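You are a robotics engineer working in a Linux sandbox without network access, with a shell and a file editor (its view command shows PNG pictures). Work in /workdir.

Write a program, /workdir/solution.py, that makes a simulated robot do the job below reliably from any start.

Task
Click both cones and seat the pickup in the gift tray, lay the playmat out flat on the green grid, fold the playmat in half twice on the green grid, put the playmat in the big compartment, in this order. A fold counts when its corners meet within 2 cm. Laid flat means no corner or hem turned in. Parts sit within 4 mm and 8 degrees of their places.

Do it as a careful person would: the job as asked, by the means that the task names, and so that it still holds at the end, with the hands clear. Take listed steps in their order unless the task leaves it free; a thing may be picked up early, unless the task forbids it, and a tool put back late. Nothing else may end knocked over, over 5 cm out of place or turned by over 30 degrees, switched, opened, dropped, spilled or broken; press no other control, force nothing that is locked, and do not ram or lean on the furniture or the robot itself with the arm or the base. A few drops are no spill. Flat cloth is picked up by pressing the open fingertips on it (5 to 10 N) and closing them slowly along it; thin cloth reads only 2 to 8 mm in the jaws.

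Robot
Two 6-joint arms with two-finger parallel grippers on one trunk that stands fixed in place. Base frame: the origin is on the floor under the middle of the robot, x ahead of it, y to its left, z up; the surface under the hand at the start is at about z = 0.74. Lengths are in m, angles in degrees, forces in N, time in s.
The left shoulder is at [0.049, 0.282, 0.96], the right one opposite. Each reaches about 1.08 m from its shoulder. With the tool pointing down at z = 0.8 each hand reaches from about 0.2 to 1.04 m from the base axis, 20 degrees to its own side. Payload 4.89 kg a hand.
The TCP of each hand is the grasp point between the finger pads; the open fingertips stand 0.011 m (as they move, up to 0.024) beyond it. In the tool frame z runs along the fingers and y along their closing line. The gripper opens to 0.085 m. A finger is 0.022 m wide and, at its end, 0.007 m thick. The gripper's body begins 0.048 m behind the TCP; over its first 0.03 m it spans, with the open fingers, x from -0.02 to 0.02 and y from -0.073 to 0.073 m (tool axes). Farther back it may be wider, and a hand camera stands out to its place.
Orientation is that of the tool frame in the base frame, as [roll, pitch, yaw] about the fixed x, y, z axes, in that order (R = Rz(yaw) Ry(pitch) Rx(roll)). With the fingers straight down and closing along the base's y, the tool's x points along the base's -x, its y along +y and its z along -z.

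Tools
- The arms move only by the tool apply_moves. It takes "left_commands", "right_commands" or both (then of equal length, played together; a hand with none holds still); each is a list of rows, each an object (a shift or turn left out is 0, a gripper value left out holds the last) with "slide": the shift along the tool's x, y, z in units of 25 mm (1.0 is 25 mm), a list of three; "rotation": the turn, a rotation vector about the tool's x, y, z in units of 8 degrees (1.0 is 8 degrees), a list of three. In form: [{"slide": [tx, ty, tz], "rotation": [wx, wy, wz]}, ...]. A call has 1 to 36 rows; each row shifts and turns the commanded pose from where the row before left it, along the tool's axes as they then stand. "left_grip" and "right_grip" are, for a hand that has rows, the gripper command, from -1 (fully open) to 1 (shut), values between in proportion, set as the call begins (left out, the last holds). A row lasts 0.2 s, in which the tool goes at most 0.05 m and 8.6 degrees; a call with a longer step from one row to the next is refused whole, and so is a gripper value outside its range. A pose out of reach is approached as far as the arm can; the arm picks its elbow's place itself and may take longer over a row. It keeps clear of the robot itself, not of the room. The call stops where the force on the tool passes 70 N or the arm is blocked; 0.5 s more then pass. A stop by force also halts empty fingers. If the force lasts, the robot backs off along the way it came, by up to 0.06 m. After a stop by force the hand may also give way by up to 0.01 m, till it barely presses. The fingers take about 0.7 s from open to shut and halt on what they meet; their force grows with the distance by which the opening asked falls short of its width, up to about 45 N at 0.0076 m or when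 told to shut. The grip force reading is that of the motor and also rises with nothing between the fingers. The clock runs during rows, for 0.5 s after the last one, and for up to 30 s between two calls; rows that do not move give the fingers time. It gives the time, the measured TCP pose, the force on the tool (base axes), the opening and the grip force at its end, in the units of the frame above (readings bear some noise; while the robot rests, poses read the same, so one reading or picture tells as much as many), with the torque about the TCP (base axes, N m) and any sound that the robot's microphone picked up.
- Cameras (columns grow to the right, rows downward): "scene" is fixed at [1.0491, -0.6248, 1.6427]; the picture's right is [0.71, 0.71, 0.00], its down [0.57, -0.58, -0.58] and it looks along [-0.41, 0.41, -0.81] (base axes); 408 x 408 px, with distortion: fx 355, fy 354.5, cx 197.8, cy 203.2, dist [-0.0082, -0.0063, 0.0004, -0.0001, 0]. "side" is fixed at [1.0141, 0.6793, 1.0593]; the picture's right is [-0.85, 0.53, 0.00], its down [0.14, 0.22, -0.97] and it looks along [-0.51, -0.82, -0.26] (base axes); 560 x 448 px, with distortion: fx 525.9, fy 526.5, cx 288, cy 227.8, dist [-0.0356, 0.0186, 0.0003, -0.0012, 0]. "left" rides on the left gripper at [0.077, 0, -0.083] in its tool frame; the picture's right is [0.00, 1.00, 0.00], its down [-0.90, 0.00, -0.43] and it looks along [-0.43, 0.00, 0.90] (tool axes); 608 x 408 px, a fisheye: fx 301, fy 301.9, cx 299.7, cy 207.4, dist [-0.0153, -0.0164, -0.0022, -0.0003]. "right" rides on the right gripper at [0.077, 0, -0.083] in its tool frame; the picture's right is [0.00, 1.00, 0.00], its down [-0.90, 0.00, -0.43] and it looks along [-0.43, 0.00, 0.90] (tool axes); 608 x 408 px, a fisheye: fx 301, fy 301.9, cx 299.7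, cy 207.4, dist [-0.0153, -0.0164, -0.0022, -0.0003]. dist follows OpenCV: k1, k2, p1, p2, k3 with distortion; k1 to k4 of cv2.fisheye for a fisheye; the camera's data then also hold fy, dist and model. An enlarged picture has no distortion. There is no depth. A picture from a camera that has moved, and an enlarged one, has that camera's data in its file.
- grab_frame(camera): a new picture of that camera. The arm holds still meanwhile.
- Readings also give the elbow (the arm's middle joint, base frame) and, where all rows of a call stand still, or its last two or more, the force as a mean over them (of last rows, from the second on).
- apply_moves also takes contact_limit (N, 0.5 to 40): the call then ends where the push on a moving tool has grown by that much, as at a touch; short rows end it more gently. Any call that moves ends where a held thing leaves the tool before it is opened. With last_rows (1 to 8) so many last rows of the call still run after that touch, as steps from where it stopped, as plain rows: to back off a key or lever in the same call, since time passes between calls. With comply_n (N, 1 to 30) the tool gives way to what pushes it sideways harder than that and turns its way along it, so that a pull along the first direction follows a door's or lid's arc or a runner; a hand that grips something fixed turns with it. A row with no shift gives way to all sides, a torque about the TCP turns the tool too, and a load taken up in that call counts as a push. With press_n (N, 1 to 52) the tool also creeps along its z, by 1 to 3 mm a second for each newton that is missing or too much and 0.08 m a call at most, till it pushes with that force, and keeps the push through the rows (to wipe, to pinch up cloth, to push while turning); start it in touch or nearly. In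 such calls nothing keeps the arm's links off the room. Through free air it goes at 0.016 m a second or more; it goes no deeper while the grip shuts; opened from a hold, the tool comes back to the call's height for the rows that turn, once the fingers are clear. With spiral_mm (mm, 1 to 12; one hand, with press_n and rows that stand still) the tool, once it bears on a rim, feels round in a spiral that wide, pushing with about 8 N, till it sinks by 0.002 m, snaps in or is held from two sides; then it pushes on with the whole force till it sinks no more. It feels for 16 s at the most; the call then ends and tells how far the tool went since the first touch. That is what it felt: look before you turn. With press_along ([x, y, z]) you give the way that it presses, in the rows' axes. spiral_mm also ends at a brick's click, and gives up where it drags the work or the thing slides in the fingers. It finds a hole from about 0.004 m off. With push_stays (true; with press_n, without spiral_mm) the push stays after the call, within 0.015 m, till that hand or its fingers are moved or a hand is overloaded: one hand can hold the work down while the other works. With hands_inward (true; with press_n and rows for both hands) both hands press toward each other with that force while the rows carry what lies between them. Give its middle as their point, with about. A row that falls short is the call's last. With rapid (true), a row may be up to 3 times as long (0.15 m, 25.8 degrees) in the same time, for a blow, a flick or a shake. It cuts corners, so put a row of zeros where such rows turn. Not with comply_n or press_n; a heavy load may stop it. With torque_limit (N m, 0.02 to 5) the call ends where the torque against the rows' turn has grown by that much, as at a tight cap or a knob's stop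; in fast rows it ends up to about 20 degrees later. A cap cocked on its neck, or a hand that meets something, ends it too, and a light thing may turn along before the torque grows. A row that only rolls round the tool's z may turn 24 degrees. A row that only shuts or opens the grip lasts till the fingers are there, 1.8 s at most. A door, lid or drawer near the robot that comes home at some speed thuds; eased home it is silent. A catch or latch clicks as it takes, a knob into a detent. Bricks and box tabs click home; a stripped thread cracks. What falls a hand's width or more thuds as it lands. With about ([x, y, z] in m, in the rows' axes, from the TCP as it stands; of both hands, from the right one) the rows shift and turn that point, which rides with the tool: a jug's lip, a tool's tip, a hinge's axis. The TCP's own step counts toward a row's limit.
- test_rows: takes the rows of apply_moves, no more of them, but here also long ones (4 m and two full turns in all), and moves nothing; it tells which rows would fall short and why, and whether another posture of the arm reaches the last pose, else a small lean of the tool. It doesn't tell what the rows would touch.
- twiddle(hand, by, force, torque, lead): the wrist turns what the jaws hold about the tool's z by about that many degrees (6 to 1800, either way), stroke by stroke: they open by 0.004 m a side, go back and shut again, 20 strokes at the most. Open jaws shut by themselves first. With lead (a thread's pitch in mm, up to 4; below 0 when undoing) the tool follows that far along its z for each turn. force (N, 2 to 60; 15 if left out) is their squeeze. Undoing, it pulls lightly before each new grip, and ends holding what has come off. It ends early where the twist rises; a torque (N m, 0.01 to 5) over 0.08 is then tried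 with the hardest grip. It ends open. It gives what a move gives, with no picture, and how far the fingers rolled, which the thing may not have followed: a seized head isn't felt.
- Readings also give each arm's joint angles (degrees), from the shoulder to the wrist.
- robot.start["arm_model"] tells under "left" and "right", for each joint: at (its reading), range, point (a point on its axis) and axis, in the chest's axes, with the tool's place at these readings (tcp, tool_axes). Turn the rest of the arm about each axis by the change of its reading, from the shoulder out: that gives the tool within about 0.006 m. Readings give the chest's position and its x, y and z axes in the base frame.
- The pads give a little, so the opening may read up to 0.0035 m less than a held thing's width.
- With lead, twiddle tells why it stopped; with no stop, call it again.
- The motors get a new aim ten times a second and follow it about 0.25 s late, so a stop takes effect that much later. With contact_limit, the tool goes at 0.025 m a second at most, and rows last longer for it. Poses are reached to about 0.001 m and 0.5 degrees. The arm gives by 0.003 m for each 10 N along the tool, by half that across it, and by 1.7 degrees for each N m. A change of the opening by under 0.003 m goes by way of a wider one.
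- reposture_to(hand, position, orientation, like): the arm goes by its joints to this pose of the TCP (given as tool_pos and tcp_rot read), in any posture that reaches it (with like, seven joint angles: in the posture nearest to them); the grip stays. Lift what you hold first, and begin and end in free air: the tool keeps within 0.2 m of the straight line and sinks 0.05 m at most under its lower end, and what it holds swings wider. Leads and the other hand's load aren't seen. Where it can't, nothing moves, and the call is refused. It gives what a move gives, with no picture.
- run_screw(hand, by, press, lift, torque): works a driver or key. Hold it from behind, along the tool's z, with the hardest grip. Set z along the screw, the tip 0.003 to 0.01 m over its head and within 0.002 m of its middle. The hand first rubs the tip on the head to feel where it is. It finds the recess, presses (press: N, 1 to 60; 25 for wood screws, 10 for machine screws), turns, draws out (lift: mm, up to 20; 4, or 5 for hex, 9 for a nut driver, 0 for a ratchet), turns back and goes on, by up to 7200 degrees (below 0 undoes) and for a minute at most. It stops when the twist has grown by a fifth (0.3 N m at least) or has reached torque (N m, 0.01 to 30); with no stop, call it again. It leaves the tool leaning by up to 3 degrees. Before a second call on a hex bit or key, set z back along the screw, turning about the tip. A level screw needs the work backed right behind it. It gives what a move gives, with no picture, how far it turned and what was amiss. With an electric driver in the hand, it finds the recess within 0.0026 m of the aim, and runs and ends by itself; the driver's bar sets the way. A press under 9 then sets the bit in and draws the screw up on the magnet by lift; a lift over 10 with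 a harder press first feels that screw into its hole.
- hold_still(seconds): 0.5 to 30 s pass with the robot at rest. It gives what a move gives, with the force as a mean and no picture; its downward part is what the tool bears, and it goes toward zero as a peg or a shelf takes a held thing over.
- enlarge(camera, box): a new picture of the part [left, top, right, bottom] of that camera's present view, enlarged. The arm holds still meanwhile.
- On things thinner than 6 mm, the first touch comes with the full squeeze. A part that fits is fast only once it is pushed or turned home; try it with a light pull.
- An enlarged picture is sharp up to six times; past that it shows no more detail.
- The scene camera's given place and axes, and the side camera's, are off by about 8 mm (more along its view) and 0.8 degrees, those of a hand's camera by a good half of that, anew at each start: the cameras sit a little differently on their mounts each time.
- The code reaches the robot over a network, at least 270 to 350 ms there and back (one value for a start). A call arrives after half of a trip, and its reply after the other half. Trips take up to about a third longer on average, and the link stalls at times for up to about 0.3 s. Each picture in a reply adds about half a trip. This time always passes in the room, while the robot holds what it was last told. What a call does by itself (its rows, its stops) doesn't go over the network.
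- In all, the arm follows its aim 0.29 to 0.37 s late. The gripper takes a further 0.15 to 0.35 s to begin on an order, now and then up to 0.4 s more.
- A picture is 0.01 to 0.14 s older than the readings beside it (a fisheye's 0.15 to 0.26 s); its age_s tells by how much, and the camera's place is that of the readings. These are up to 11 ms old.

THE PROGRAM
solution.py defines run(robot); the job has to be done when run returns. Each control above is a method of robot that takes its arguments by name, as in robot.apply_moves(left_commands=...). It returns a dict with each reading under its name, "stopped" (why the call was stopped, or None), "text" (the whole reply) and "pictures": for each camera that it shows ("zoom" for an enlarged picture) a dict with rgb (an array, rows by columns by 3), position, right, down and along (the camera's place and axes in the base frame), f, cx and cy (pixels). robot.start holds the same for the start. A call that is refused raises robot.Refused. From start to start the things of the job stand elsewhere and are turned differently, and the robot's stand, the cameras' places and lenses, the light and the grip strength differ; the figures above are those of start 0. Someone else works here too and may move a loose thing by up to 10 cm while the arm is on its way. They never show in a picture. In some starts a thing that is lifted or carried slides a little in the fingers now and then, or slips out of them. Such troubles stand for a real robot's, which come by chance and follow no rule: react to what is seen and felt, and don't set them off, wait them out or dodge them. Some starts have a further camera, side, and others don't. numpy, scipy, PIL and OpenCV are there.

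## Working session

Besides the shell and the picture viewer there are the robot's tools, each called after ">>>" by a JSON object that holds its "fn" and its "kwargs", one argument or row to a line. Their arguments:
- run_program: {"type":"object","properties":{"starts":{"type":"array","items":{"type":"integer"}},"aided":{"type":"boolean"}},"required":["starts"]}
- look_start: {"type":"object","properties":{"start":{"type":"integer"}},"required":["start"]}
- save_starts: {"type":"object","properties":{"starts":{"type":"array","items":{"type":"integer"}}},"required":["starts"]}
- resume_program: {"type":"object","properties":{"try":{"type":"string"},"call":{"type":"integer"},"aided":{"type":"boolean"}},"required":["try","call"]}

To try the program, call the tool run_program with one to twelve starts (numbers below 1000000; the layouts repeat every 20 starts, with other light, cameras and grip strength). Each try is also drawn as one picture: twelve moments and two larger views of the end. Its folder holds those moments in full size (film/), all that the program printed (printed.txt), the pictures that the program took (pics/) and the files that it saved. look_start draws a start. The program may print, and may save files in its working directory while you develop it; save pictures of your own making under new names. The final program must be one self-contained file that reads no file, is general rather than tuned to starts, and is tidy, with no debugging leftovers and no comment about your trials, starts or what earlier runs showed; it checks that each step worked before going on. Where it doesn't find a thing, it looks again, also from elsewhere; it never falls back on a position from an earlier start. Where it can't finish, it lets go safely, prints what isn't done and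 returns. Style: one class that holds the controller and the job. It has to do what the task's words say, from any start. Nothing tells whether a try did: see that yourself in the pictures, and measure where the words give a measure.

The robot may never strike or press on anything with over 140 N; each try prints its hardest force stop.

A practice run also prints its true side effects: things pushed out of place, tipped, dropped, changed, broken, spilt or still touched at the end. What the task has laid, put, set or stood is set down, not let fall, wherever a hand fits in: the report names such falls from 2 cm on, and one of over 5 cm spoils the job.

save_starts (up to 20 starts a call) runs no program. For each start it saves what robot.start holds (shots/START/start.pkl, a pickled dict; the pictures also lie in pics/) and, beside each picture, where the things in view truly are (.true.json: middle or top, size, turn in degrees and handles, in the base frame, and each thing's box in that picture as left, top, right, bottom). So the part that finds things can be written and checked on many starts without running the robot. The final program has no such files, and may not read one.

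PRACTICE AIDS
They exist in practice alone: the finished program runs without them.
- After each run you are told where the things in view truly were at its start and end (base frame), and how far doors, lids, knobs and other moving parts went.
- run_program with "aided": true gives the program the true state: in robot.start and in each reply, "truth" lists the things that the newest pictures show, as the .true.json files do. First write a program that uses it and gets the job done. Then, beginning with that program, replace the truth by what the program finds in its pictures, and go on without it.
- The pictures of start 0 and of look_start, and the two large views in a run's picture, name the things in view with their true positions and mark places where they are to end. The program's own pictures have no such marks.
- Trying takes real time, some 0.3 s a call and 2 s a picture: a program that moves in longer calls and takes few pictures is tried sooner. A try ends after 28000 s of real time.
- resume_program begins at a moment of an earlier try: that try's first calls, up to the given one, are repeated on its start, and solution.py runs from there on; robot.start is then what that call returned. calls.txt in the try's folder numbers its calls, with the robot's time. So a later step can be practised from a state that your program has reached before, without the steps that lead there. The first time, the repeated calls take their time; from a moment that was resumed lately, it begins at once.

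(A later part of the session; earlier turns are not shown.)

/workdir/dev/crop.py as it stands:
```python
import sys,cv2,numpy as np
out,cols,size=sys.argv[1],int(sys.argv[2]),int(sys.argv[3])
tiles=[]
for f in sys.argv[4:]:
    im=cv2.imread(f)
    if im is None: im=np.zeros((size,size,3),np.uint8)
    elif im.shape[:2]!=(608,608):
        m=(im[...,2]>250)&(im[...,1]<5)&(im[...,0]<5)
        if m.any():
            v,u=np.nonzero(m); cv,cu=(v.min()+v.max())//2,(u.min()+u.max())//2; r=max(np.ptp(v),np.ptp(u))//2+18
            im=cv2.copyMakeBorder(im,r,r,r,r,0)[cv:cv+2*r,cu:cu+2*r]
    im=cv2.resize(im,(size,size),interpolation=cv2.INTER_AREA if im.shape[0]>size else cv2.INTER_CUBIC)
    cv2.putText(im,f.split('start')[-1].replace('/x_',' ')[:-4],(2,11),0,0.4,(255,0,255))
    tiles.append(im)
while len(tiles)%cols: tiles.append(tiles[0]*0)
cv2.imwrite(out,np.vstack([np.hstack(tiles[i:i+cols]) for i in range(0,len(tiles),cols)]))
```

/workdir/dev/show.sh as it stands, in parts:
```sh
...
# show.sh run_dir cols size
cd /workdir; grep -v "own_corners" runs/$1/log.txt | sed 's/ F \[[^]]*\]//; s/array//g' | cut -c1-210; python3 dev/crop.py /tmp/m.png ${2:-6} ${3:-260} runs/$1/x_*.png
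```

View /tmp/m.png

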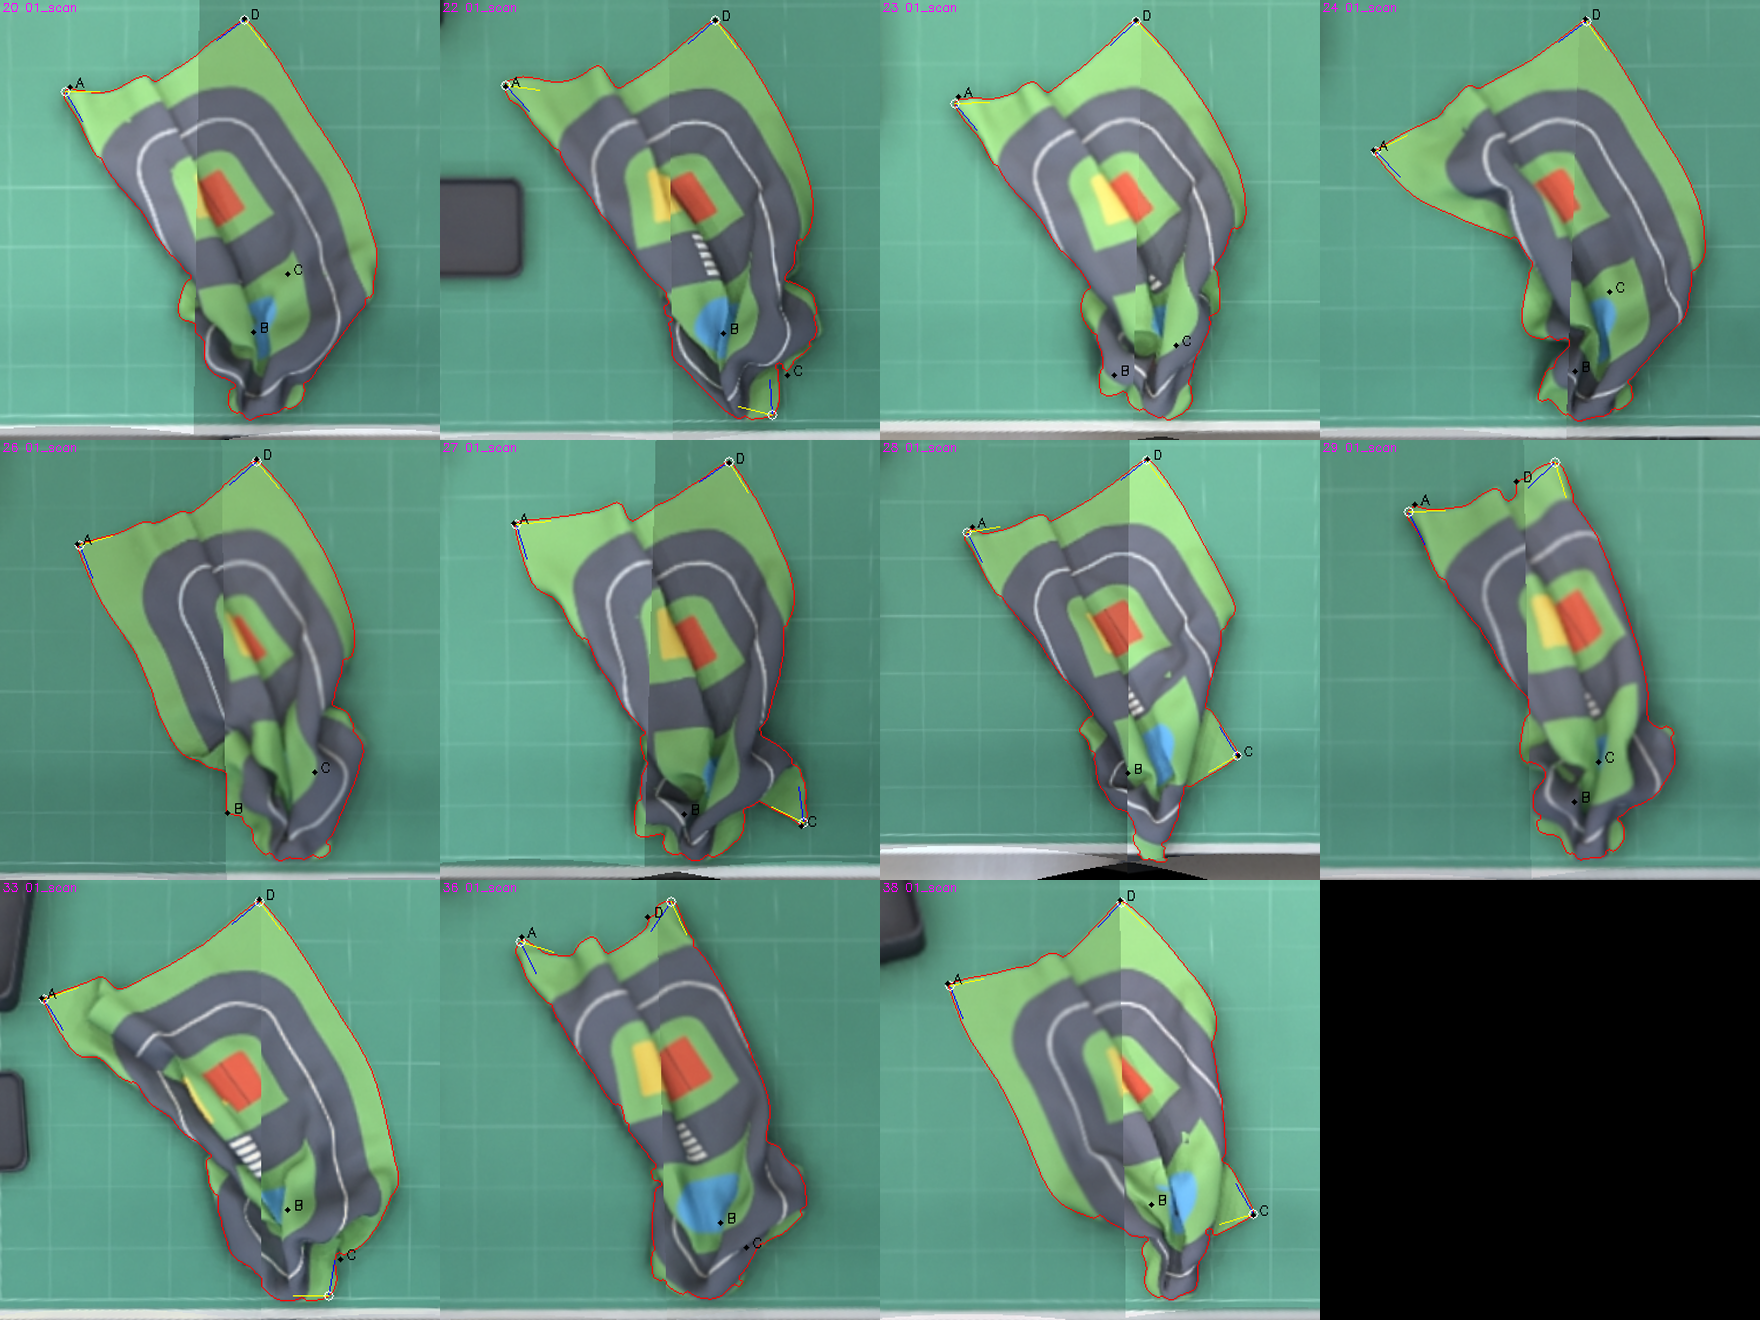

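```bash
cd /workdir; python3 dev/crop.py /tmp/m.png 4 440 $(for d in runs/034_start*; do ls $d/x_*_scan.png 2>/dev/null | sed -n 2p; done); grep -h "own_corners" runs/034_start{20,24,26,27,38}/log.txt | grep scan | cut -c1-220; cat runs/034_start39/log.txt | cut -c1-220 | tail -70
```

```text
178.6 call 91 pic 34 scan {'top_z': 0.776, 'own_corners': [[0.687, 0.036, 0.741], [0.472, -0.125, 0.741], [0.523, -0.155, 0.748], [0.747, -0.117, 0.741]], 'lies_open': 0.5}
217.9 call 106 pic 36 scan {'top_z': 0.76, 'own_corners': [[0.79, 0.047, 0.753], [0.454, 0.019, 0.751], [0.447, -0.265, 0.741], [0.783, -0.242, 0.741]], 'lies_open': 0.97}
183.6 call 99 pic 37 scan {'top_z': 0.783, 'own_corners': [[0.631, 0.172, 0.741], [0.439, -0.003, 0.741], [0.508, -0.033, 0.741], [0.745, -0.012, 0.741]], 'lies_open': 0.51}
235.6 call 118 pic 39 scan {'top_z': 0.758, 'own_corners': [[0.782, 0.146, 0.741], [0.463, 0.145, 0.754], [0.432, -0.13, 0.741], [0.774, -0.146, 0.743]], 'lies_open': 0.95}
167.7 call 91 pic 34 scan {'top_z': 0.791, 'own_corners': [[0.723, 0.101, 0.741], [0.492, -0.028, 0.742], [0.527, -0.103, 0.743], [0.796, -0.053, 0.741]], 'lies_open': 0.48}
217.4 call 110 pic 36 scan {'top_z': 0.758, 'own_corners': [[0.848, 0.096, 0.741], [0.56, 0.07, 0.741], [0.48, -0.165, 0.741], [0.826, -0.195, 0.743]], 'lies_open': 0.94}
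166.4 call 89 pic 34 scan {'top_z': 0.796, 'own_corners': [[0.732, -0.018, 0.741], [0.486, -0.162, 0.741], [0.476, -0.261, 0.751], [0.783, -0.2, 0.742]], 'lies_open': 0.47}
218.8 call 108 pic 36 scan {'top_z': 0.752, 'own_corners': [[0.83, 0.003, 0.741], [0.497, 0.011, 0.743], [0.478, -0.278, 0.741], [0.822, -0.286, 0.741]], 'lies_open': 0.98}
181.4 call 94 pic 37 scan {'top_z': 0.787, 'own_corners': [[0.623, 0.06, 0.741], [0.432, -0.116, 0.742], [0.423, -0.204, 0.741], [0.695, -0.089, 0.741]], 'lies_open': 0.48}
239.3 call 114 pic 39 scan {'top_z': 0.761, 'own_corners': [[0.739, 0.045, 0.741], [0.422, 0.039, 0.761], [0.384, -0.235, 0.741], [0.726, -0.246, 0.741]], 'lies_open': 0.95}
229.6 see pickup [ 0.695  -0.3379  0.74  ] 0.0 1.0 0.74
229.6 fallen pickup [ 0.695  -0.3379  0.74  ] 0.0 1.0 [False, False, False, False, False]
232.2 see pickup [ 0.7117 -0.3022  0.7413] 4.5 0.00017 0.74
232.2 see pickup [ 0.7209 -0.3341  0.74  ] 0.0 1.0 0.74
232.2 fallen pickup [ 0.7209 -0.3341  0.74  ] 0.0 1.0 [False, False, False, False, False]
241.5 spot pickup [ 0.69  -0.306] 0.0026
245.6 see pickup [ 0.7117 -0.3024  0.7408] 4.4 0.00017 0.74
245.6 see pickup [ 0.697  -0.3374  0.74  ] 0.0 1.0 0.74
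245.6 fallen pickup [ 0.697  -0.3374  0.74  ] 0.0 1.0 [False, False, False, False, False]
248.1 see pickup [ 0.7114 -0.3023  0.7413] 4.5 0.00017 0.74
248.1 see pickup [ 0.7205 -0.3342  0.74  ] 0.0 1.0 0.74
248.1 fallen pickup [ 0.7205 -0.3342  0.74  ] 0.0 1.0 [False, False, False, False, False]
257.4 spot pickup [ 0.689 -0.302] 0.0031
261.5 see pickup [ 0.7117 -0.3025  0.7407] 4.5 0.00017 0.74
261.5 see pickup [ 0.696  -0.3378  0.74  ] 0.0 1.0 0.74
261.5 fallen pickup [ 0.696  -0.3378  0.74  ] 0.0 1.0 [False, False, False, False, False]
264.1 see pickup [ 0.7116 -0.3024  0.7409] 4.5 0.00016 0.74
264.1 see pickup [ 0.7208 -0.3343  0.74  ] 0.0 1.0 0.74
264.1 fallen pickup [ 0.7208 -0.3343  0.74  ] 0.0 1.0 [False, False, False, False, False]
282.3 spot pickup [ 0.695 -0.302] 0.002
282.3 spot pickup [ 0.724 -0.301] 0.0028
286.8 see pickup [ 0.7115 -0.3024  0.7413] 4.5 0.00016 0.74
286.8 see pickup [ 0.702  -0.3372  0.74  ] 0.0 1.0 0.74
286.8 fallen pickup [ 0.702  -0.3372  0.74  ] 0.0 1.0 [False, False, False, False, False]
289.4 see pickup [ 0.7118 -0.3026  0.7409] 4.4 0.00017 0.74
289.4 see pickup [ 0.7215 -0.3344  0.74  ] 0.0 1.0 0.74
289.4 fallen pickup [ 0.7215 -0.3344  0.74  ] 0.0 1.0 [False, False, False, False, False]
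307.6 spot pickup [ 0.692 -0.303] 0.0019
307.6 spot pickup [ 0.731 -0.3  ] 0.0026
311.9 see pickup [ 0.7115 -0.3022  0.7414] 4.5 0.00015 0.74
311.9 see pickup [ 0.6975 -0.3373  0.74  ] 0.0 1.0 0.74
311.9 fallen pickup [ 0.6975 -0.3373  0.74  ] 0.0 1.0 [False, False, False, False, False]
314.4 see pickup [ 0.7115 -0.3025  0.7409] 4.5 0.00017 0.74
314.4 see pickup [ 0.7216 -0.3342  0.74  ] 0.0 1.0 0.74
314.4 fallen pickup [ 0.7216 -0.3342  0.74  ] 0.0 1.0 [False, False, False, False, False]
323.8 spot pickup [ 0.688 -0.302] 0.0029
327.9 see pickup [ 0.7116 -0.3024  0.741 ] 4.5 0.00018 0.74
327.9 see pickup [ 0.6946 -0.338   0.74  ] 0.0 1.0 0.74
327.9 fallen pickup [ 0.6946 -0.338   0.74  ] 0.0 1.0 [False, False, False, False, False]
330.5 see pickup [ 0.7114 -0.3025  0.7409] 4.5 0.00017 0.74
330.5 see pickup [ 0.7212 -0.3344  0.74  ] 0.0 1.0 0.74
330.5 fallen pickup [ 0.7212 -0.3344  0.74  ] 0.0 1.0 [False, False, False, False, False]
339.9 spot pickup [ 0.711 -0.303] 0.0029
343.6 see pickup [ 0.7117 -0.3025  0.7413] 4.5 0.00017 0.74
343.6 see pickup [ 0.7183 -0.3349  0.74  ] 0.0 1.0 0.74
343.6 fallen pickup [ 0.7183 -0.3349  0.74  ] 0.0 1.0 [False, False, False, False, False]
353.0 spot pickup [ 0.688 -0.302] 0.0027
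357.2 see pickup [ 0.7115 -0.3025  0.7408] 4.5 0.00018 0.74
357.2 see pickup [ 0.6938 -0.3381  0.74  ] 0.0 1.0 0.74
357.2 fallen pickup [ 0.6938 -0.3381  0.74  ] 0.0 1.0 [False, False, False, False, False]
359.7 see pickup [ 0.7115 -0.3025  0.7416] 4.6 0.00016 0.74
359.7 see pickup [ 0.7216 -0.3344  0.74  ] 0.0 1.0 0.74
359.7 fallen pickup [ 0.7216 -0.3344  0.74  ] 0.0 1.0 [False, False, False, False, False]
Traceback (most recent call last):
  File "solution.py", line 1675, in run
    f(_Spy(robot))
    ~^^^^^^^^^^^^^
  File "solution.py", line 1781, in run
    j.pack_parts()
    ~~~~~~~~~~~~^^
  File "solution.py", line 1122, in pack_parts
    self.pack_part(kind, x)
    ~~~~~~~~~~~~~~^^^^^^^^^
  File "solution.py", line 1111, in pack_part
    require(False, f'the {kind} could not be put in its place')
    ~~~~~~~^^^^^^^^^^^^^^^^^^^^^^^^^^^^^^^^^^^^^^^^^^^^^^^^^^^^
  File "solution.py", line 315, in require
    raise RuntimeError(problem)
RuntimeError: the pickup could not be put in its place
wall 721 Tue Dec 22 17:16:45 2026
```

View /tmp/m.png

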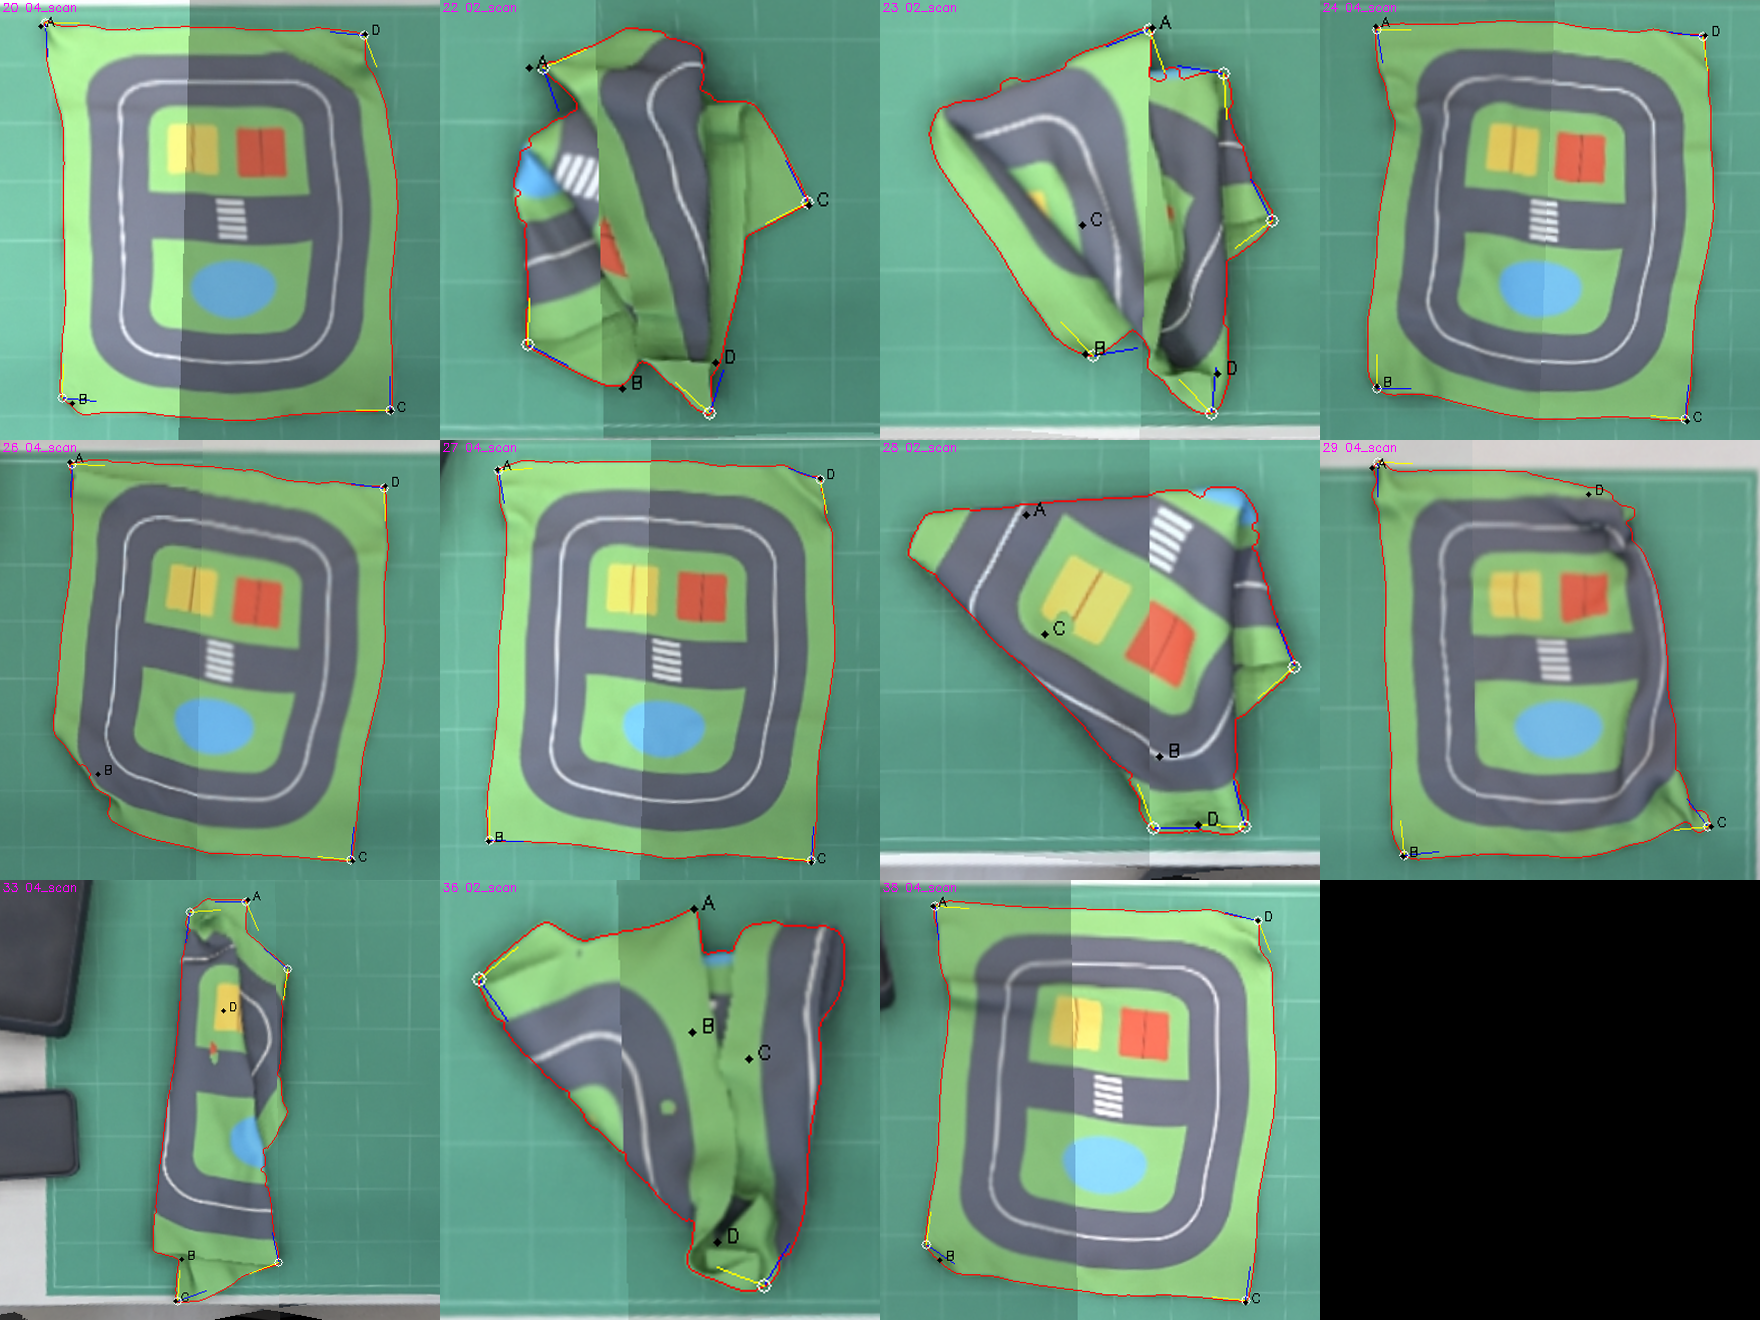

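```bash
cd /workdir; cat runs/034_start39/log.txt | cut -c1-200 | head -75; tail -5 runs/034_start39/calls.txt; grep -n "stop" runs/034_start39/calls.txt | head
```

```text
11.4 calib [312, 433, 365, 414, 355, 443, 260, 274] 0.296 [ 0.4  2.2 -5.   6.9 -5.   5.  -0.8  2.4 -5.4  3.1  0.1 -3.8] [ 0.699  -0.0906 -0.0736]
11.4 spot cone [0.578 0.064] 0.0008
11.4 spot cone [0.669 0.213] 0.0009
11.4 spot cone [0.945 0.218] 0.0033
11.4 spot pickup [0.668 0.295] 0.0021
22.7 see cone [0.5779 0.0636 0.7399] 0.0 0.00014 0.74
29.8 grasp right [0.5791, 0.0628, 0.7771, -0.1997, -0.0986, 0.4003] F [-0.1, -0.2, 0.2] w 0.0148 gf 20.9 []
31.5 held [0.001  0.0009 0.0371] [(array([0.0011, 0.    , 0.0371]), np.float64(0.00016)), (array([-0.0006,  0.0001,  0.0415]), np.float64(0.00014))] [ 0.   1.3 -0. ]
36.3 peg [0.0001 0.0027] [0.0102 0.0134] 0.54
38.5 held [0.0011 0.     0.0371] [(array([ 0.0014, -0.0001,  0.0384]), np.float64(9e-05)), (array([-0.0004, -0.    ,  0.043 ]), np.float64(6e-05))] [-0.   1.2  0.1]
46.7 touch -0.0001 right [0.7948, -0.3624, 0.8085, 0.3, 0.0, 0.0] F [0.4, 0.1, 1.1] w 0.0144 gf 20.5 ['heard: snap', "stopped in row 8 (right hand): the force on the tool changed by as much as was ask
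52.0 insert [  0.7288  -0.4849 186.6311] 14 19 1.0
52.0 see cone [ 0.793  -0.3625  0.771 ] 0.0 4e-05 0.77
52.0 seated cone [0.0004 0.0007] 0
59.5 see cone [0.6677 0.2111 0.7481] 0.0 8e-05 0.744
66.6 grasp right [0.67, 0.2113, 0.7803, 15.3003, 0.2457, -0.1401] F [-0.7, -0.1, -0.7] w 0.0151 gf 21.1 []
68.3 held [ 0.0006 -0.0002  0.0363] [(array([ 0.0017, -0.0002,  0.0363]), np.float64(9e-05)), (array([-0.0005, -0.    ,  0.0424]), np.float64(7e-05))] [15.   1.9 -0.5]
73.5 peg [-0.0011 -0.0005] [0.0131 0.0095] 0.54
75.7 held [ 0.0017 -0.0002  0.0363] [(array([0.0013, 0.0005, 0.0412]), np.float64(7e-05)), (array([0.0007, 0.0005, 0.043 ]), np.float64(6e-05))] [15.   2.7 -1. ]
80.7 touch 0.0013 right [0.6391, -0.3828, 0.8099, 14.8, 0.0, 0.0] F [0.2, -0.5, 0.3] w 0.0136 gf 20.6 ['heard: snap', "stopped in row 8 (right hand): the force on the tool changed by as much as was as
86.4 insert [  0.7293  -0.4868 186.958 ] 14 21 1.0
86.4 see cone [ 0.6379 -0.3829  0.7706] 0.0 5e-05 0.77
86.4 seated cone [-0.0001  0.0007] 0
91.2 see pickup [0.6681 0.294  0.7467] 84.1 0.00022 0.744
95.7 see pickup [0.6686 0.2929 0.7465] 84.3 0.0002 0.744
102.3 grasp left [0.6689, 0.293, 0.7795, 83.6, -0.0994, 0.0111] F [0.1, -0.2, 2.4] w 0.0295 gf 20.3 []
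104.1 held [-0.001   0.0003  0.0355] [(array([-0.0008,  0.0002,  0.0355]), np.float64(0.00029)), (array([-0.0001,  0.0002,  0.0348]), np.float64(0.00024))] [83.9 -0.1  1. ]
126.0 see pickup [ 0.705  -0.1083  0.7408] -0.7 0.00016 0.74
132.4 grasp right [0.7056, -0.1076, 0.775, -1.0, -0.1, 0.0017] F [0.1, 0.7, 2.6] w 0.0283 gf 20.4 []
134.1 held [ 0.0003 -0.0007  0.035 ] [(array([ 0.0004, -0.0001,  0.035 ]), np.float64(0.00021)), (array([ 0.0007, -0.0001,  0.0346]), np.float64(0.00019))] [-0.8 -0.3 -0. ]
137.9 SLIP stopped in row 11 (right hand): the held thing left the tool; the commanded pose is now the measured one
151.9 spot pickup [ 0.695 -0.302] 0.0019
156.2 see pickup [ 0.7116 -0.3025  0.7411] 4.5 0.00017 0.74
156.2 see pickup [ 0.7017 -0.3371  0.74  ] 0.0 1.0 0.74
156.2 fallen pickup [ 0.7017 -0.3371  0.74  ] 0.0 1.0 [False, False, False, False, False]
158.8 see pickup [ 0.7116 -0.3022  0.7409] 4.4 0.00017 0.74
158.8 see pickup [ 0.7208 -0.3341  0.74  ] 0.0 1.0 0.74
158.8 fallen pickup [ 0.7208 -0.3341  0.74  ] 0.0 1.0 [False, False, False, False, False]
177.1 spot pickup [ 0.692 -0.304] 0.002
177.1 spot pickup [ 0.731 -0.3  ] 0.0024
181.4 see pickup [ 0.7116 -0.3023  0.7412] 4.5 0.00016 0.74
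181.4 see pickup [ 0.6987 -0.3372  0.74  ] 0.0 1.0 0.74
181.4 fallen pickup [ 0.6987 -0.3372  0.74  ] 0.0 1.0 [False, False, False, False, False]
184.1 see pickup [ 0.7116 -0.3023  0.7411] 4.5 0.00018 0.74
184.1 see pickup [ 0.721  -0.3341  0.74  ] 0.0 1.0 0.74
184.1 fallen pickup [ 0.721  -0.3341  0.74  ] 0.0 1.0 [False, False, False, False, False]
193.6 spot pickup [ 0.688 -0.302] 0.0028
197.7 see pickup [ 0.7116 -0.3026  0.7412] 4.5 0.00017 0.74
197.7 see pickup [ 0.6947 -0.3382  0.74  ] 0.0 1.0 0.74
197.7 fallen pickup [ 0.6947 -0.3382  0.74  ] 0.0 1.0 [False, False, False, False, False]
200.3 see pickup [ 0.7114 -0.3026  0.7412] 4.5 0.00017 0.74
200.3 see pickup [ 0.7217 -0.3345  0.74  ] 0.0 1.0 0.74
200.3 fallen pickup [ 0.7217 -0.3345  0.74  ] 0.0 1.0 [False, False, False, False, False]
209.8 spot pickup [ 0.687 -0.302] 0.0032
213.7 see pickup [ 0.7113 -0.3024  0.7411] 4.5 0.00018 0.74
213.7 see pickup [ 0.6936 -0.3381  0.74  ] 0.0 1.0 0.74
213.7 fallen pickup [ 0.6936 -0.3381  0.74  ] 0.0 1.0 [False, False, False, False, False]
216.3 see pickup [ 0.7115 -0.3025  0.741 ] 4.4 0.00015 0.74
216.3 see pickup [ 0.7203 -0.3344  0.74  ] 0.0 1.0 0.74
216.3 fallen pickup [ 0.7203 -0.3344  0.74  ] 0.0 1.0 [False, False, False, False, False]
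225.7 spot pickup [ 0.688 -0.303] 0.0028
229.6 see pickup [ 0.7116 -0.3024  0.741 ] 4.6 0.00017 0.74
229.6 see pickup [ 0.695  -0.3379  0.74  ] 0.0 1.0 0.74
229.6 fallen pickup [ 0.695  -0.3379  0.74  ] 0.0 1.0 [False, False, False, False, False]
232.2 see pickup [ 0.7117 -0.3022  0.7413] 4.5 0.00017 0.74
232.2 see pickup [ 0.7209 -0.3341  0.74  ] 0.0 1.0 0.74
232.2 fallen pickup [ 0.7209 -0.3341  0.74  ] 0.0 1.0 [False, False, False, False, False]
241.5 spot pickup [ 0.69  -0.306] 0.0026
245.6 see pickup [ 0.7117 -0.3024  0.7408] 4.4 0.00017 0.74
245.6 see pickup [ 0.697  -0.3374  0.74  ] 0.0 1.0 0.74
245.6 fallen pickup [ 0.697  -0.3374  0.74  ] 0.0 1.0 [False, False, False, False, False]
248.1 see pickup [ 0.7114 -0.3023  0.7413] 4.5 0.00017 0.74
248.1 see pickup [ 0.7205 -0.3342  0.74  ] 0.0 1.0 0.74
248.1 fallen pickup [ 0.7205 -0.3342  0.74  ] 0.0 1.0 [False, False, False, False, False]
257.4 spot pickup [ 0.689 -0.302] 0.0031
223 360.1 s enlarge
224 362.1 s apply_moves
225 364.0 s apply_moves
226 365.2 s apply_moves
227 366.7 s apply_moves
```

View /workdir/runs/034_start39/film.png

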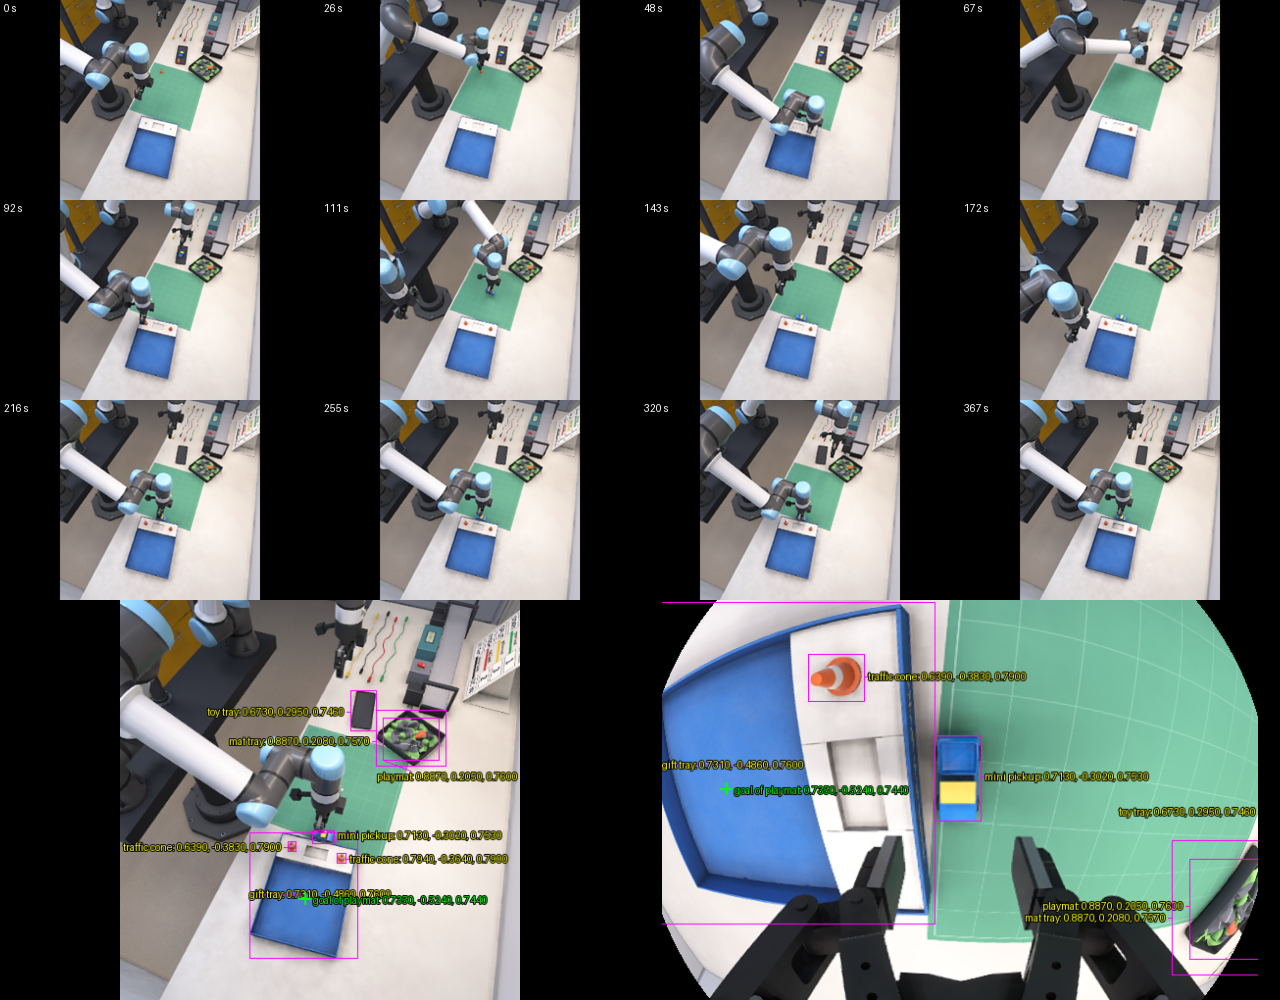

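```bash
cd /workdir; grep -h "RESULT" runs/034_start*/log.txt | cut -c1-200; for s in 20 22 23 24 26 27 28 29 33 36 38; do echo "== $s"; grep -E "shut|stretched|DROP|SLIP|smoothed|heap left|towed left" runs/034_start$s/log.txt | sed 's/\[0\.[^]]*\]//' | cut -c1-150 | head -12; done
```

```text
RESULT h0 C diag 0.04 lean 0 comb 0 held [-1, 3, 9] open [-17, 5, 6] end [6, 6, 18] seen tip err [2. 1.]
RESULT h1 D diag 0.04 lean 0 comb 0.005 held [-9, 4, 2] open [-19, 4, 3] end [20, 4, 11] seen tip err [-4.  7.]
RESULT h2 A diag 0.04 lean 45 comb 0 held [4, 14, 14] open [11, 19, 6] end [12, 18, 2] seen tip err [8. 7.]
RESULT h3 B diag 0.04 lean 45 comb 0.005 held [7, -5, 19] open [7, -8, 16] end [37, -3, 2] seen tip err [-4.  8.]
RESULT h0 C edge 0.04 lean 45 comb 0 held [1, 25, 14] open [3, 23, 21] end [5, 25, 9] seen tip err [2. 2.]
RESULT h1 D diag 0.032 lean 45 comb 0 held [-9, 22, 12] open [-4, 20, 23] end [5, 15, 21] seen tip err [30.  5.]
RESULT h2 no hold
RESULT h3 no hold
RESULT h0 C diag 0.04 lean 45 comb 0 held [-20, 3, 8] open [-21, 4, 25] end [10, -3, 19] seen tip err [2. 2.]
RESULT h1 D diag 0.04 lean 45 comb 0.005 held [-1, 6, 13] open [-11, 9, 20] end [34, 5, 10] seen tip err [3. 4.]
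RESULT h2 A edge 0.04 lean 0 comb 0.005 held [-10, 21, 1] open [-23, 23, 1] end [57, 25, 1] seen tip err [-5. 18.]
RESULT h0 C diag 0.032 lean 45 comb 0 held [-2, 0, 13] open [-16, 3, 19] end [37, 3, 8] seen tip err [2. 0.]
RESULT h1 D diag 0.032 lean 0 comb 0.005 held [-15, 22, 5] open [-16, 27, 25] end [31, 25, 14] seen tip err [20. 14.]
RESULT h2 no hold
RESULT h3 B diag 0.04 lean 0 comb 0.005 held [15, -26, 6] open [25, -29, 2] end [91, -25, 76] seen tip err [ 0. 37.]
RESULT h0 C edge 0.04 lean 45 comb 0 held [-3, 23, 11] open [-10, 23, 8] end [-6, 24, 10] seen tip err [ 2. -0.]
RESULT h1 D diag 0.032 lean 45 comb 0 held [-11, 20, 13] open [-11, 18, 23] end [-7, 15, 23] seen tip err [31.  5.]
RESULT h2 no hold
RESULT h3 no hold
== 20
165.1 heap left  F [-0.4, 0.7, 0.6] w 0.0041 gf 6.9 []
171.9 towed left  F [0.6, 0.4, 0.9] w 0.0041 gf 6.7 []
189.6 shut 0.040 left  F [-1.0, -1.1, 6.5] w 0.0019 gf 28.7 []
189.6 shut 0.040 right  F [-1.4, -0.1, 6.7] w 0.0025 gf 29.4 []
198.7 stretched 0.110 left  F [-0.6, -1.3, -0.2] w 0.0019 gf 28.7 ["stopped in row 1 (left hand): the force on the tool changed by as much as was aske
198.7 stretched 0.110 right  F [-0.1, 0.9, 0.1] w 0.0025 gf 28.8 ["stopped in row 1 (left hand): the force on the tool changed by as much as was asked
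213.0 smoothed left  F [-0.5, -2.8, 3.0] w 0.0404 gf 0.1 []
213.0 smoothed right  F [-1.6, 3.0, 4.9] w 0.0408 gf 1.5 []
233.1 shut 0.040 right  F [0.4, 0.7, 2.1] w 0.0021 gf 29.0 []
251.8 shut 0.040 right  F [0.9, -0.5, 7.3] w 0.0024 gf 29.1 []
277.5 shut 0.040 left  F [-1.1, -2.1, 7.7] w 0.0014 gf 26.7 []
285.5 shut 0.045 left  F [-0.2, 0.8, 9.2] w 0.0017 gf 28.7 []
== 22
197.8 heap left  F [-0.3, -0.6, 1.5] w 0.0025 gf 8.9 []
204.6 towed left  F [-0.5, 0.8, 0.5] w 0.0025 gf 8.9 []
225.4 shut 0.040 left  F [1.2, 0.0, 7.5] w 0.0044 gf 8.3 []
225.4 shut 0.040 right  F [1.4, 0.0, 5.8] w 0.0028 gf 5.8 []
234.8 stretched 0.120 left  F [0.3, -0.3, 0.3] w 0.0001 gf 11.3 ["stopped in row 1 (left hand): the force on the tool changed by as much as was asked;
234.8 stretched 0.120 right  F [0.2, -0.4, 0.2] w 0.0028 gf 6.1 ["stopped in row 1 (left hand): the force on the tool changed by as much as was asked;
234.8 DROP
273.4 shut 0.040 left  F [-1.9, 1.0, 8.9] w 0.0066 gf 21.4 []
287.1 shut 0.040 right  F [1.3, -0.5, 5.8] w 0.0 gf 30.1 []
288.8 SLIP stopped in row 2 (right hand): the held thing left the tool; the commanded pose is now the measured one
301.2 shut 0.045 right  F [-0.6, 2.2, 9.3] w 0.0031 gf 14.0 []
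310.0 stretched 0.087 left  F [7.4, -0.3, 0.2] w 0.0032 gf 37.4 ["stopped in row 1 (left hand): the force on the tool changed by as much as was asked;
== 23
148.0 heap left  F [0.9, 0.2, 0.6] w 0.0065 gf 23.4 []
154.5 towed left  F [-0.3, 0.1, 1.1] w 0.003 gf 29.8 []
175.2 shut 0.040 left  F [-0.4, -0.2, 6.7] w 0.0041 gf 2.9 []
175.2 shut 0.040 right  F [0.3, 0.2, 7.2] w 0.0025 gf 9.7 []
182.7 DROP
== 24
170.8 heap left  F [1.0, -0.6, 0.2] w 0.0038 gf 38.6 []
177.1 towed left  F [0.0, 0.3, 0.5] w 0.003 gf 38.3 []
199.1 shut 0.040 left  F [0.5, 1.9, 6.9] w 0.0015 gf 2.0 []
199.1 shut 0.040 right  F [-0.2, 0.1, 5.2] w 0.0022 gf 38.6 []
208.0 shut 0.045 left  F [-1.1, -1.0, 9.3] w 0.002 gf 38.8 []
217.0 stretched 0.115 left  F [0.4, -2.8, -0.2] w 0.002 gf 38.8 ["stopped in row 1 (left hand): the force on the tool changed by as much as was asked;
217.0 stretched 0.115 right  F [0.0, 2.8, -0.5] w 0.0022 gf 38.7 ["stopped in row 1 (left hand): the force on the tool changed by as much as was asked
230.8 smoothed left  F [-1.0, -1.3, 4.0] w 0.0402 gf 0.2 []
230.8 smoothed right  F [-1.4, 1.5, 4.6] w 0.0403 gf 1.2 []
252.0 shut 0.040 right  F [0.3, 2.3, 8.0] w 0.0029 gf 5.5 []
268.9 shut 0.032 right  F [-1.0, 1.4, 7.1] w 0.0 gf 29.5 []
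276.1 shut 0.037 right  F [-0.1, 1.5, 8.4] w 0.0 gf 31.7 []
== 26
154.9 heap left  F [0.7, -0.5, 0.7] w 0.0037 gf 10.5 []
161.3 towed left  F [-0.9, 1.1, 0.8] w 0.0037 gf 10.4 []
178.2 shut 0.040 left  F [-1.4, -0.4, 6.6] w 0.0001 gf 23.7 []
178.2 shut 0.040 right  F [1.3, 0.4, 5.7] w 0.0023 gf 28.8 []
189.6 shut 0.045 left  F [-0.2, -0.2, 9.1] w 0.0022 gf 8.8 []
198.9 stretched 0.120 left  F [-0.8, -0.5, 0.1] w 0.0022 gf 8.5 ["stopped in row 1 (left hand): the force on the tool changed by as much as was asked;
198.9 stretched 0.120 right  F [0.2, 1.3, 0.5] w 0.0023 gf 29.0 ["stopped in row 1 (left hand): the force on the tool changed by as much as was asked;
212.7 smoothed left  F [-1.2, -1.4, 6.5] w 0.0406 gf 1.1 []
212.7 smoothed right  F [-1.4, 2.3, 5.5] w 0.0411 gf 0.7 []
231.1 shut 0.040 right  F [0.5, 0.1, 6.5] w 0.0013 gf 28.8 []
253.6 shut 0.040 right  F [-0.8, 2.3, 7.1] w 0.0042 gf 2.6 []
280.3 shut 0.040 left  F [1.8, -1.9, 11.0] w 0.0019 gf 28.8 []
== 27
153.5 heap left  F [-0.3, 0.7, -0.2] w 0.0036 gf 41.6 []
159.7 towed left  F [0.6, 0.0, 0.1] w 0.0036 gf 41.4 []
182.0 shut 0.040 left  F [0.6, -0.9, 7.8] w 0.0014 gf 1.2 []
182.0 shut 0.040 right  F [-0.9, 1.2, 7.6] w 0.0025 gf 5.0 []
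190.6 shut 0.045 left  F [1.2, 1.4, 10.0] w 0.002 gf 41.9 []
199.6 stretched 0.116 left  F [-0.4, -1.9, 0.3] w 0.002 gf 41.4 ["stopped in row 1 (left hand): the force on the tool changed by as much as was asked;
199.6 stretched 0.116 right  F [0.2, 2.7, 0.2] w 0.0025 gf 5.7 ["stopped in row 1 (left hand): the force on the tool changed by as much as was asked; 
214.0 smoothed left  F [-0.9, -0.9, 5.8] w 0.0406 gf 0.9 []
214.0 smoothed right  F [-1.0, 1.7, 7.8] w 0.0409 gf 2.3 []
232.7 shut 0.032 right  F [1.1, 1.4, 7.2] w 0.0 gf 33.8 []
244.6 shut 0.037 right  F [-4.7, -1.5, 21.6] w 0.0023 gf 11.3 []
263.8 shut 0.032 right  F [-2.1, 1.6, 7.4] w 0.0005 gf 42.2 []
== 28
105.2 SLIP stopped in row 9 (right hand): the held thing left the tool; the commanded pose is now the measured one
177.1 heap left  F [-0.8, 0.2, 0.2] w 0.0076 gf 23.5 []
183.8 towed left  F [0.5, -0.2, 4.7] w 0.0031 gf 25.2 []
205.1 shut 0.040 left  F [-0.2, -1.0, 6.2] w 0.0026 gf 4.6 []
205.1 shut 0.040 right  F [0.4, 2.0, 6.2] w 0.0028 gf 5.9 []
214.0 stretched 0.114 left  F [-0.2, 0.3, 0.1] w 0.0004 gf 0.0 ["stopped in row 1 (left hand): the force on the tool changed by as much as was asked; 
214.0 stretched 0.114 right  F [0.4, 0.5, 0.3] w 0.0028 gf 6.1 ["stopped in row 1 (left hand): the force on the tool changed by as much as was asked; 
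214.0 DROP
== 29
150.6 heap left  F [0.5, -0.4, 0.0] w 0.0037 gf 20.0 []
158.1 towed left  F [-0.5, 0.7, -0.3] w 0.0035 gf 19.9 []
178.3 shut 0.040 left  F [1.6, -0.8, 6.3] w 0.0017 gf 2.2 []
179.9 SLIP stopped in row 2 (left hand): the held thing left the tool; the commanded pose is now the measured one
192.9 shut 0.045 left  F [-1.6, -0.8, 10.0] w 0.0037 gf 2.8 []
210.2 shut 0.040 right  F [0.5, 0.2, 7.6] w 0.0051 gf 3.0 []
219.5 stretched 0.089 left  F [0.3, -4.6, 0.6] w 0.0023 gf 19.9 ["stopped in row 1 (left hand): the force on the tool changed by as much as was asked;
219.5 stretched 0.089 right  F [0.0, 6.4, 0.0] w 0.003 gf 19.6 ["stopped in row 1 (left hand): the force on the tool changed by as much as was asked; 
233.9 smoothed left  F [0.4, -1.8, 2.0] w 0.041 gf 0.2 []
233.9 smoothed right  F [-1.4, 2.0, 4.9] w 0.0409 gf 1.9 []
254.4 shut 0.040 left  F [0.8, -1.9, 6.9] w 0.0031 gf 5.7 []
254.4 shut 0.040 right  F [-0.6, 0.3, 7.4] w 0.0041 gf 2.1 []
== 33
161.7 heap left  F [0.2, 2.9, 2.2] w 0.0035 gf 7.6 []
167.9 towed left  F [-0.9, 0.5, 0.7] w 0.0023 gf 39.0 []
189.1 shut 0.040 left  F [0.0, -2.8, 7.0] w 0.0001 gf 31.6 []
189.1 shut 0.040 right  F [-1.2, 1.9, 6.3] w 0.0032 gf 5.1 []
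200.4 shut 0.045 left  F [0.0, -3.6, 8.9] w 0.0027 gf 16.7 []
208.5 stretched 0.091 left  F [0.9, 0.8, -0.5] w 0.002 gf 14.8 ["stopped in row 1 (left hand): the force on the tool changed by as much as was asked; 
208.5 stretched 0.091 right  F [-0.2, 0.6, -0.5] w 0.0017 gf 0.0 ["stopped in row 1 (left hand): the force on the tool changed by as much as was asked
222.6 smoothed left  F [-1.7, -1.0, 4.7] w 0.0411 gf 1.3 []
222.6 smoothed right  F [-2.1, 1.9, 5.9] w 0.0406 gf 1.7 []
== 36
161.0 heap left  F [0.2, -0.1, -0.5] w 0.0028 gf 1.8 []
167.7 towed left  F [0.1, -0.3, 0.1] w 0.0022 gf 22.6 []
185.8 shut 0.040 left  F [0.6, 0.9, 6.7] w 0.0015 gf 23.0 []
200.5 shut 0.040 right  F [-0.4, -0.1, 6.4] w 0.0036 gf 22.6 []
204.6 SLIP stopped in row 9 (left hand): the held thing left the tool; the commanded pose is now the measured one
206.2 DROP
== 38
167.9 heap left  F [-0.8, -0.7, -0.3] w 0.0082 gf 24.6 []
174.6 towed left  F [-0.2, -0.6, 0.2] w 0.0038 gf 4.1 []
196.3 shut 0.040 left  F [-0.2, 0.7, 7.8] w 0.0001 gf 1.9 []
196.3 shut 0.040 right  F [0.7, 0.4, 6.0] w 0.0021 gf 15.6 []
197.8 SLIP stopped in row 2 (left hand): the held thing left the tool; the commanded pose is now the measured one
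210.9 shut 0.045 left  F [0.3, 0.7, 10.5] w 0.0024 gf 14.5 []
220.2 stretched 0.115 left  F [-0.7, -2.0, 0.1] w 0.0024 gf 13.4 ["stopped in row 1 (left hand): the force on the tool changed by as much as was asked
220.2 stretched 0.115 right  F [-0.4, 2.2, 0.5] w 0.0021 gf 16.4 ["stopped in row 1 (left hand): the force on the tool changed by as much as was asked
234.5 smoothed left  F [-1.2, -2.7, 3.7] w 0.0404 gf 0.9 []
234.5 smoothed right  F [-1.2, 3.8, 6.4] w 0.0411 gf 1.3 []
257.5 shut 0.040 right  F [-0.5, -0.9, 1.5] w 0.0029 gf 5.9 []
275.2 shut 0.032 right  F [-0.5, 2.0, 6.6] w 0.0 gf 32.2 []
```

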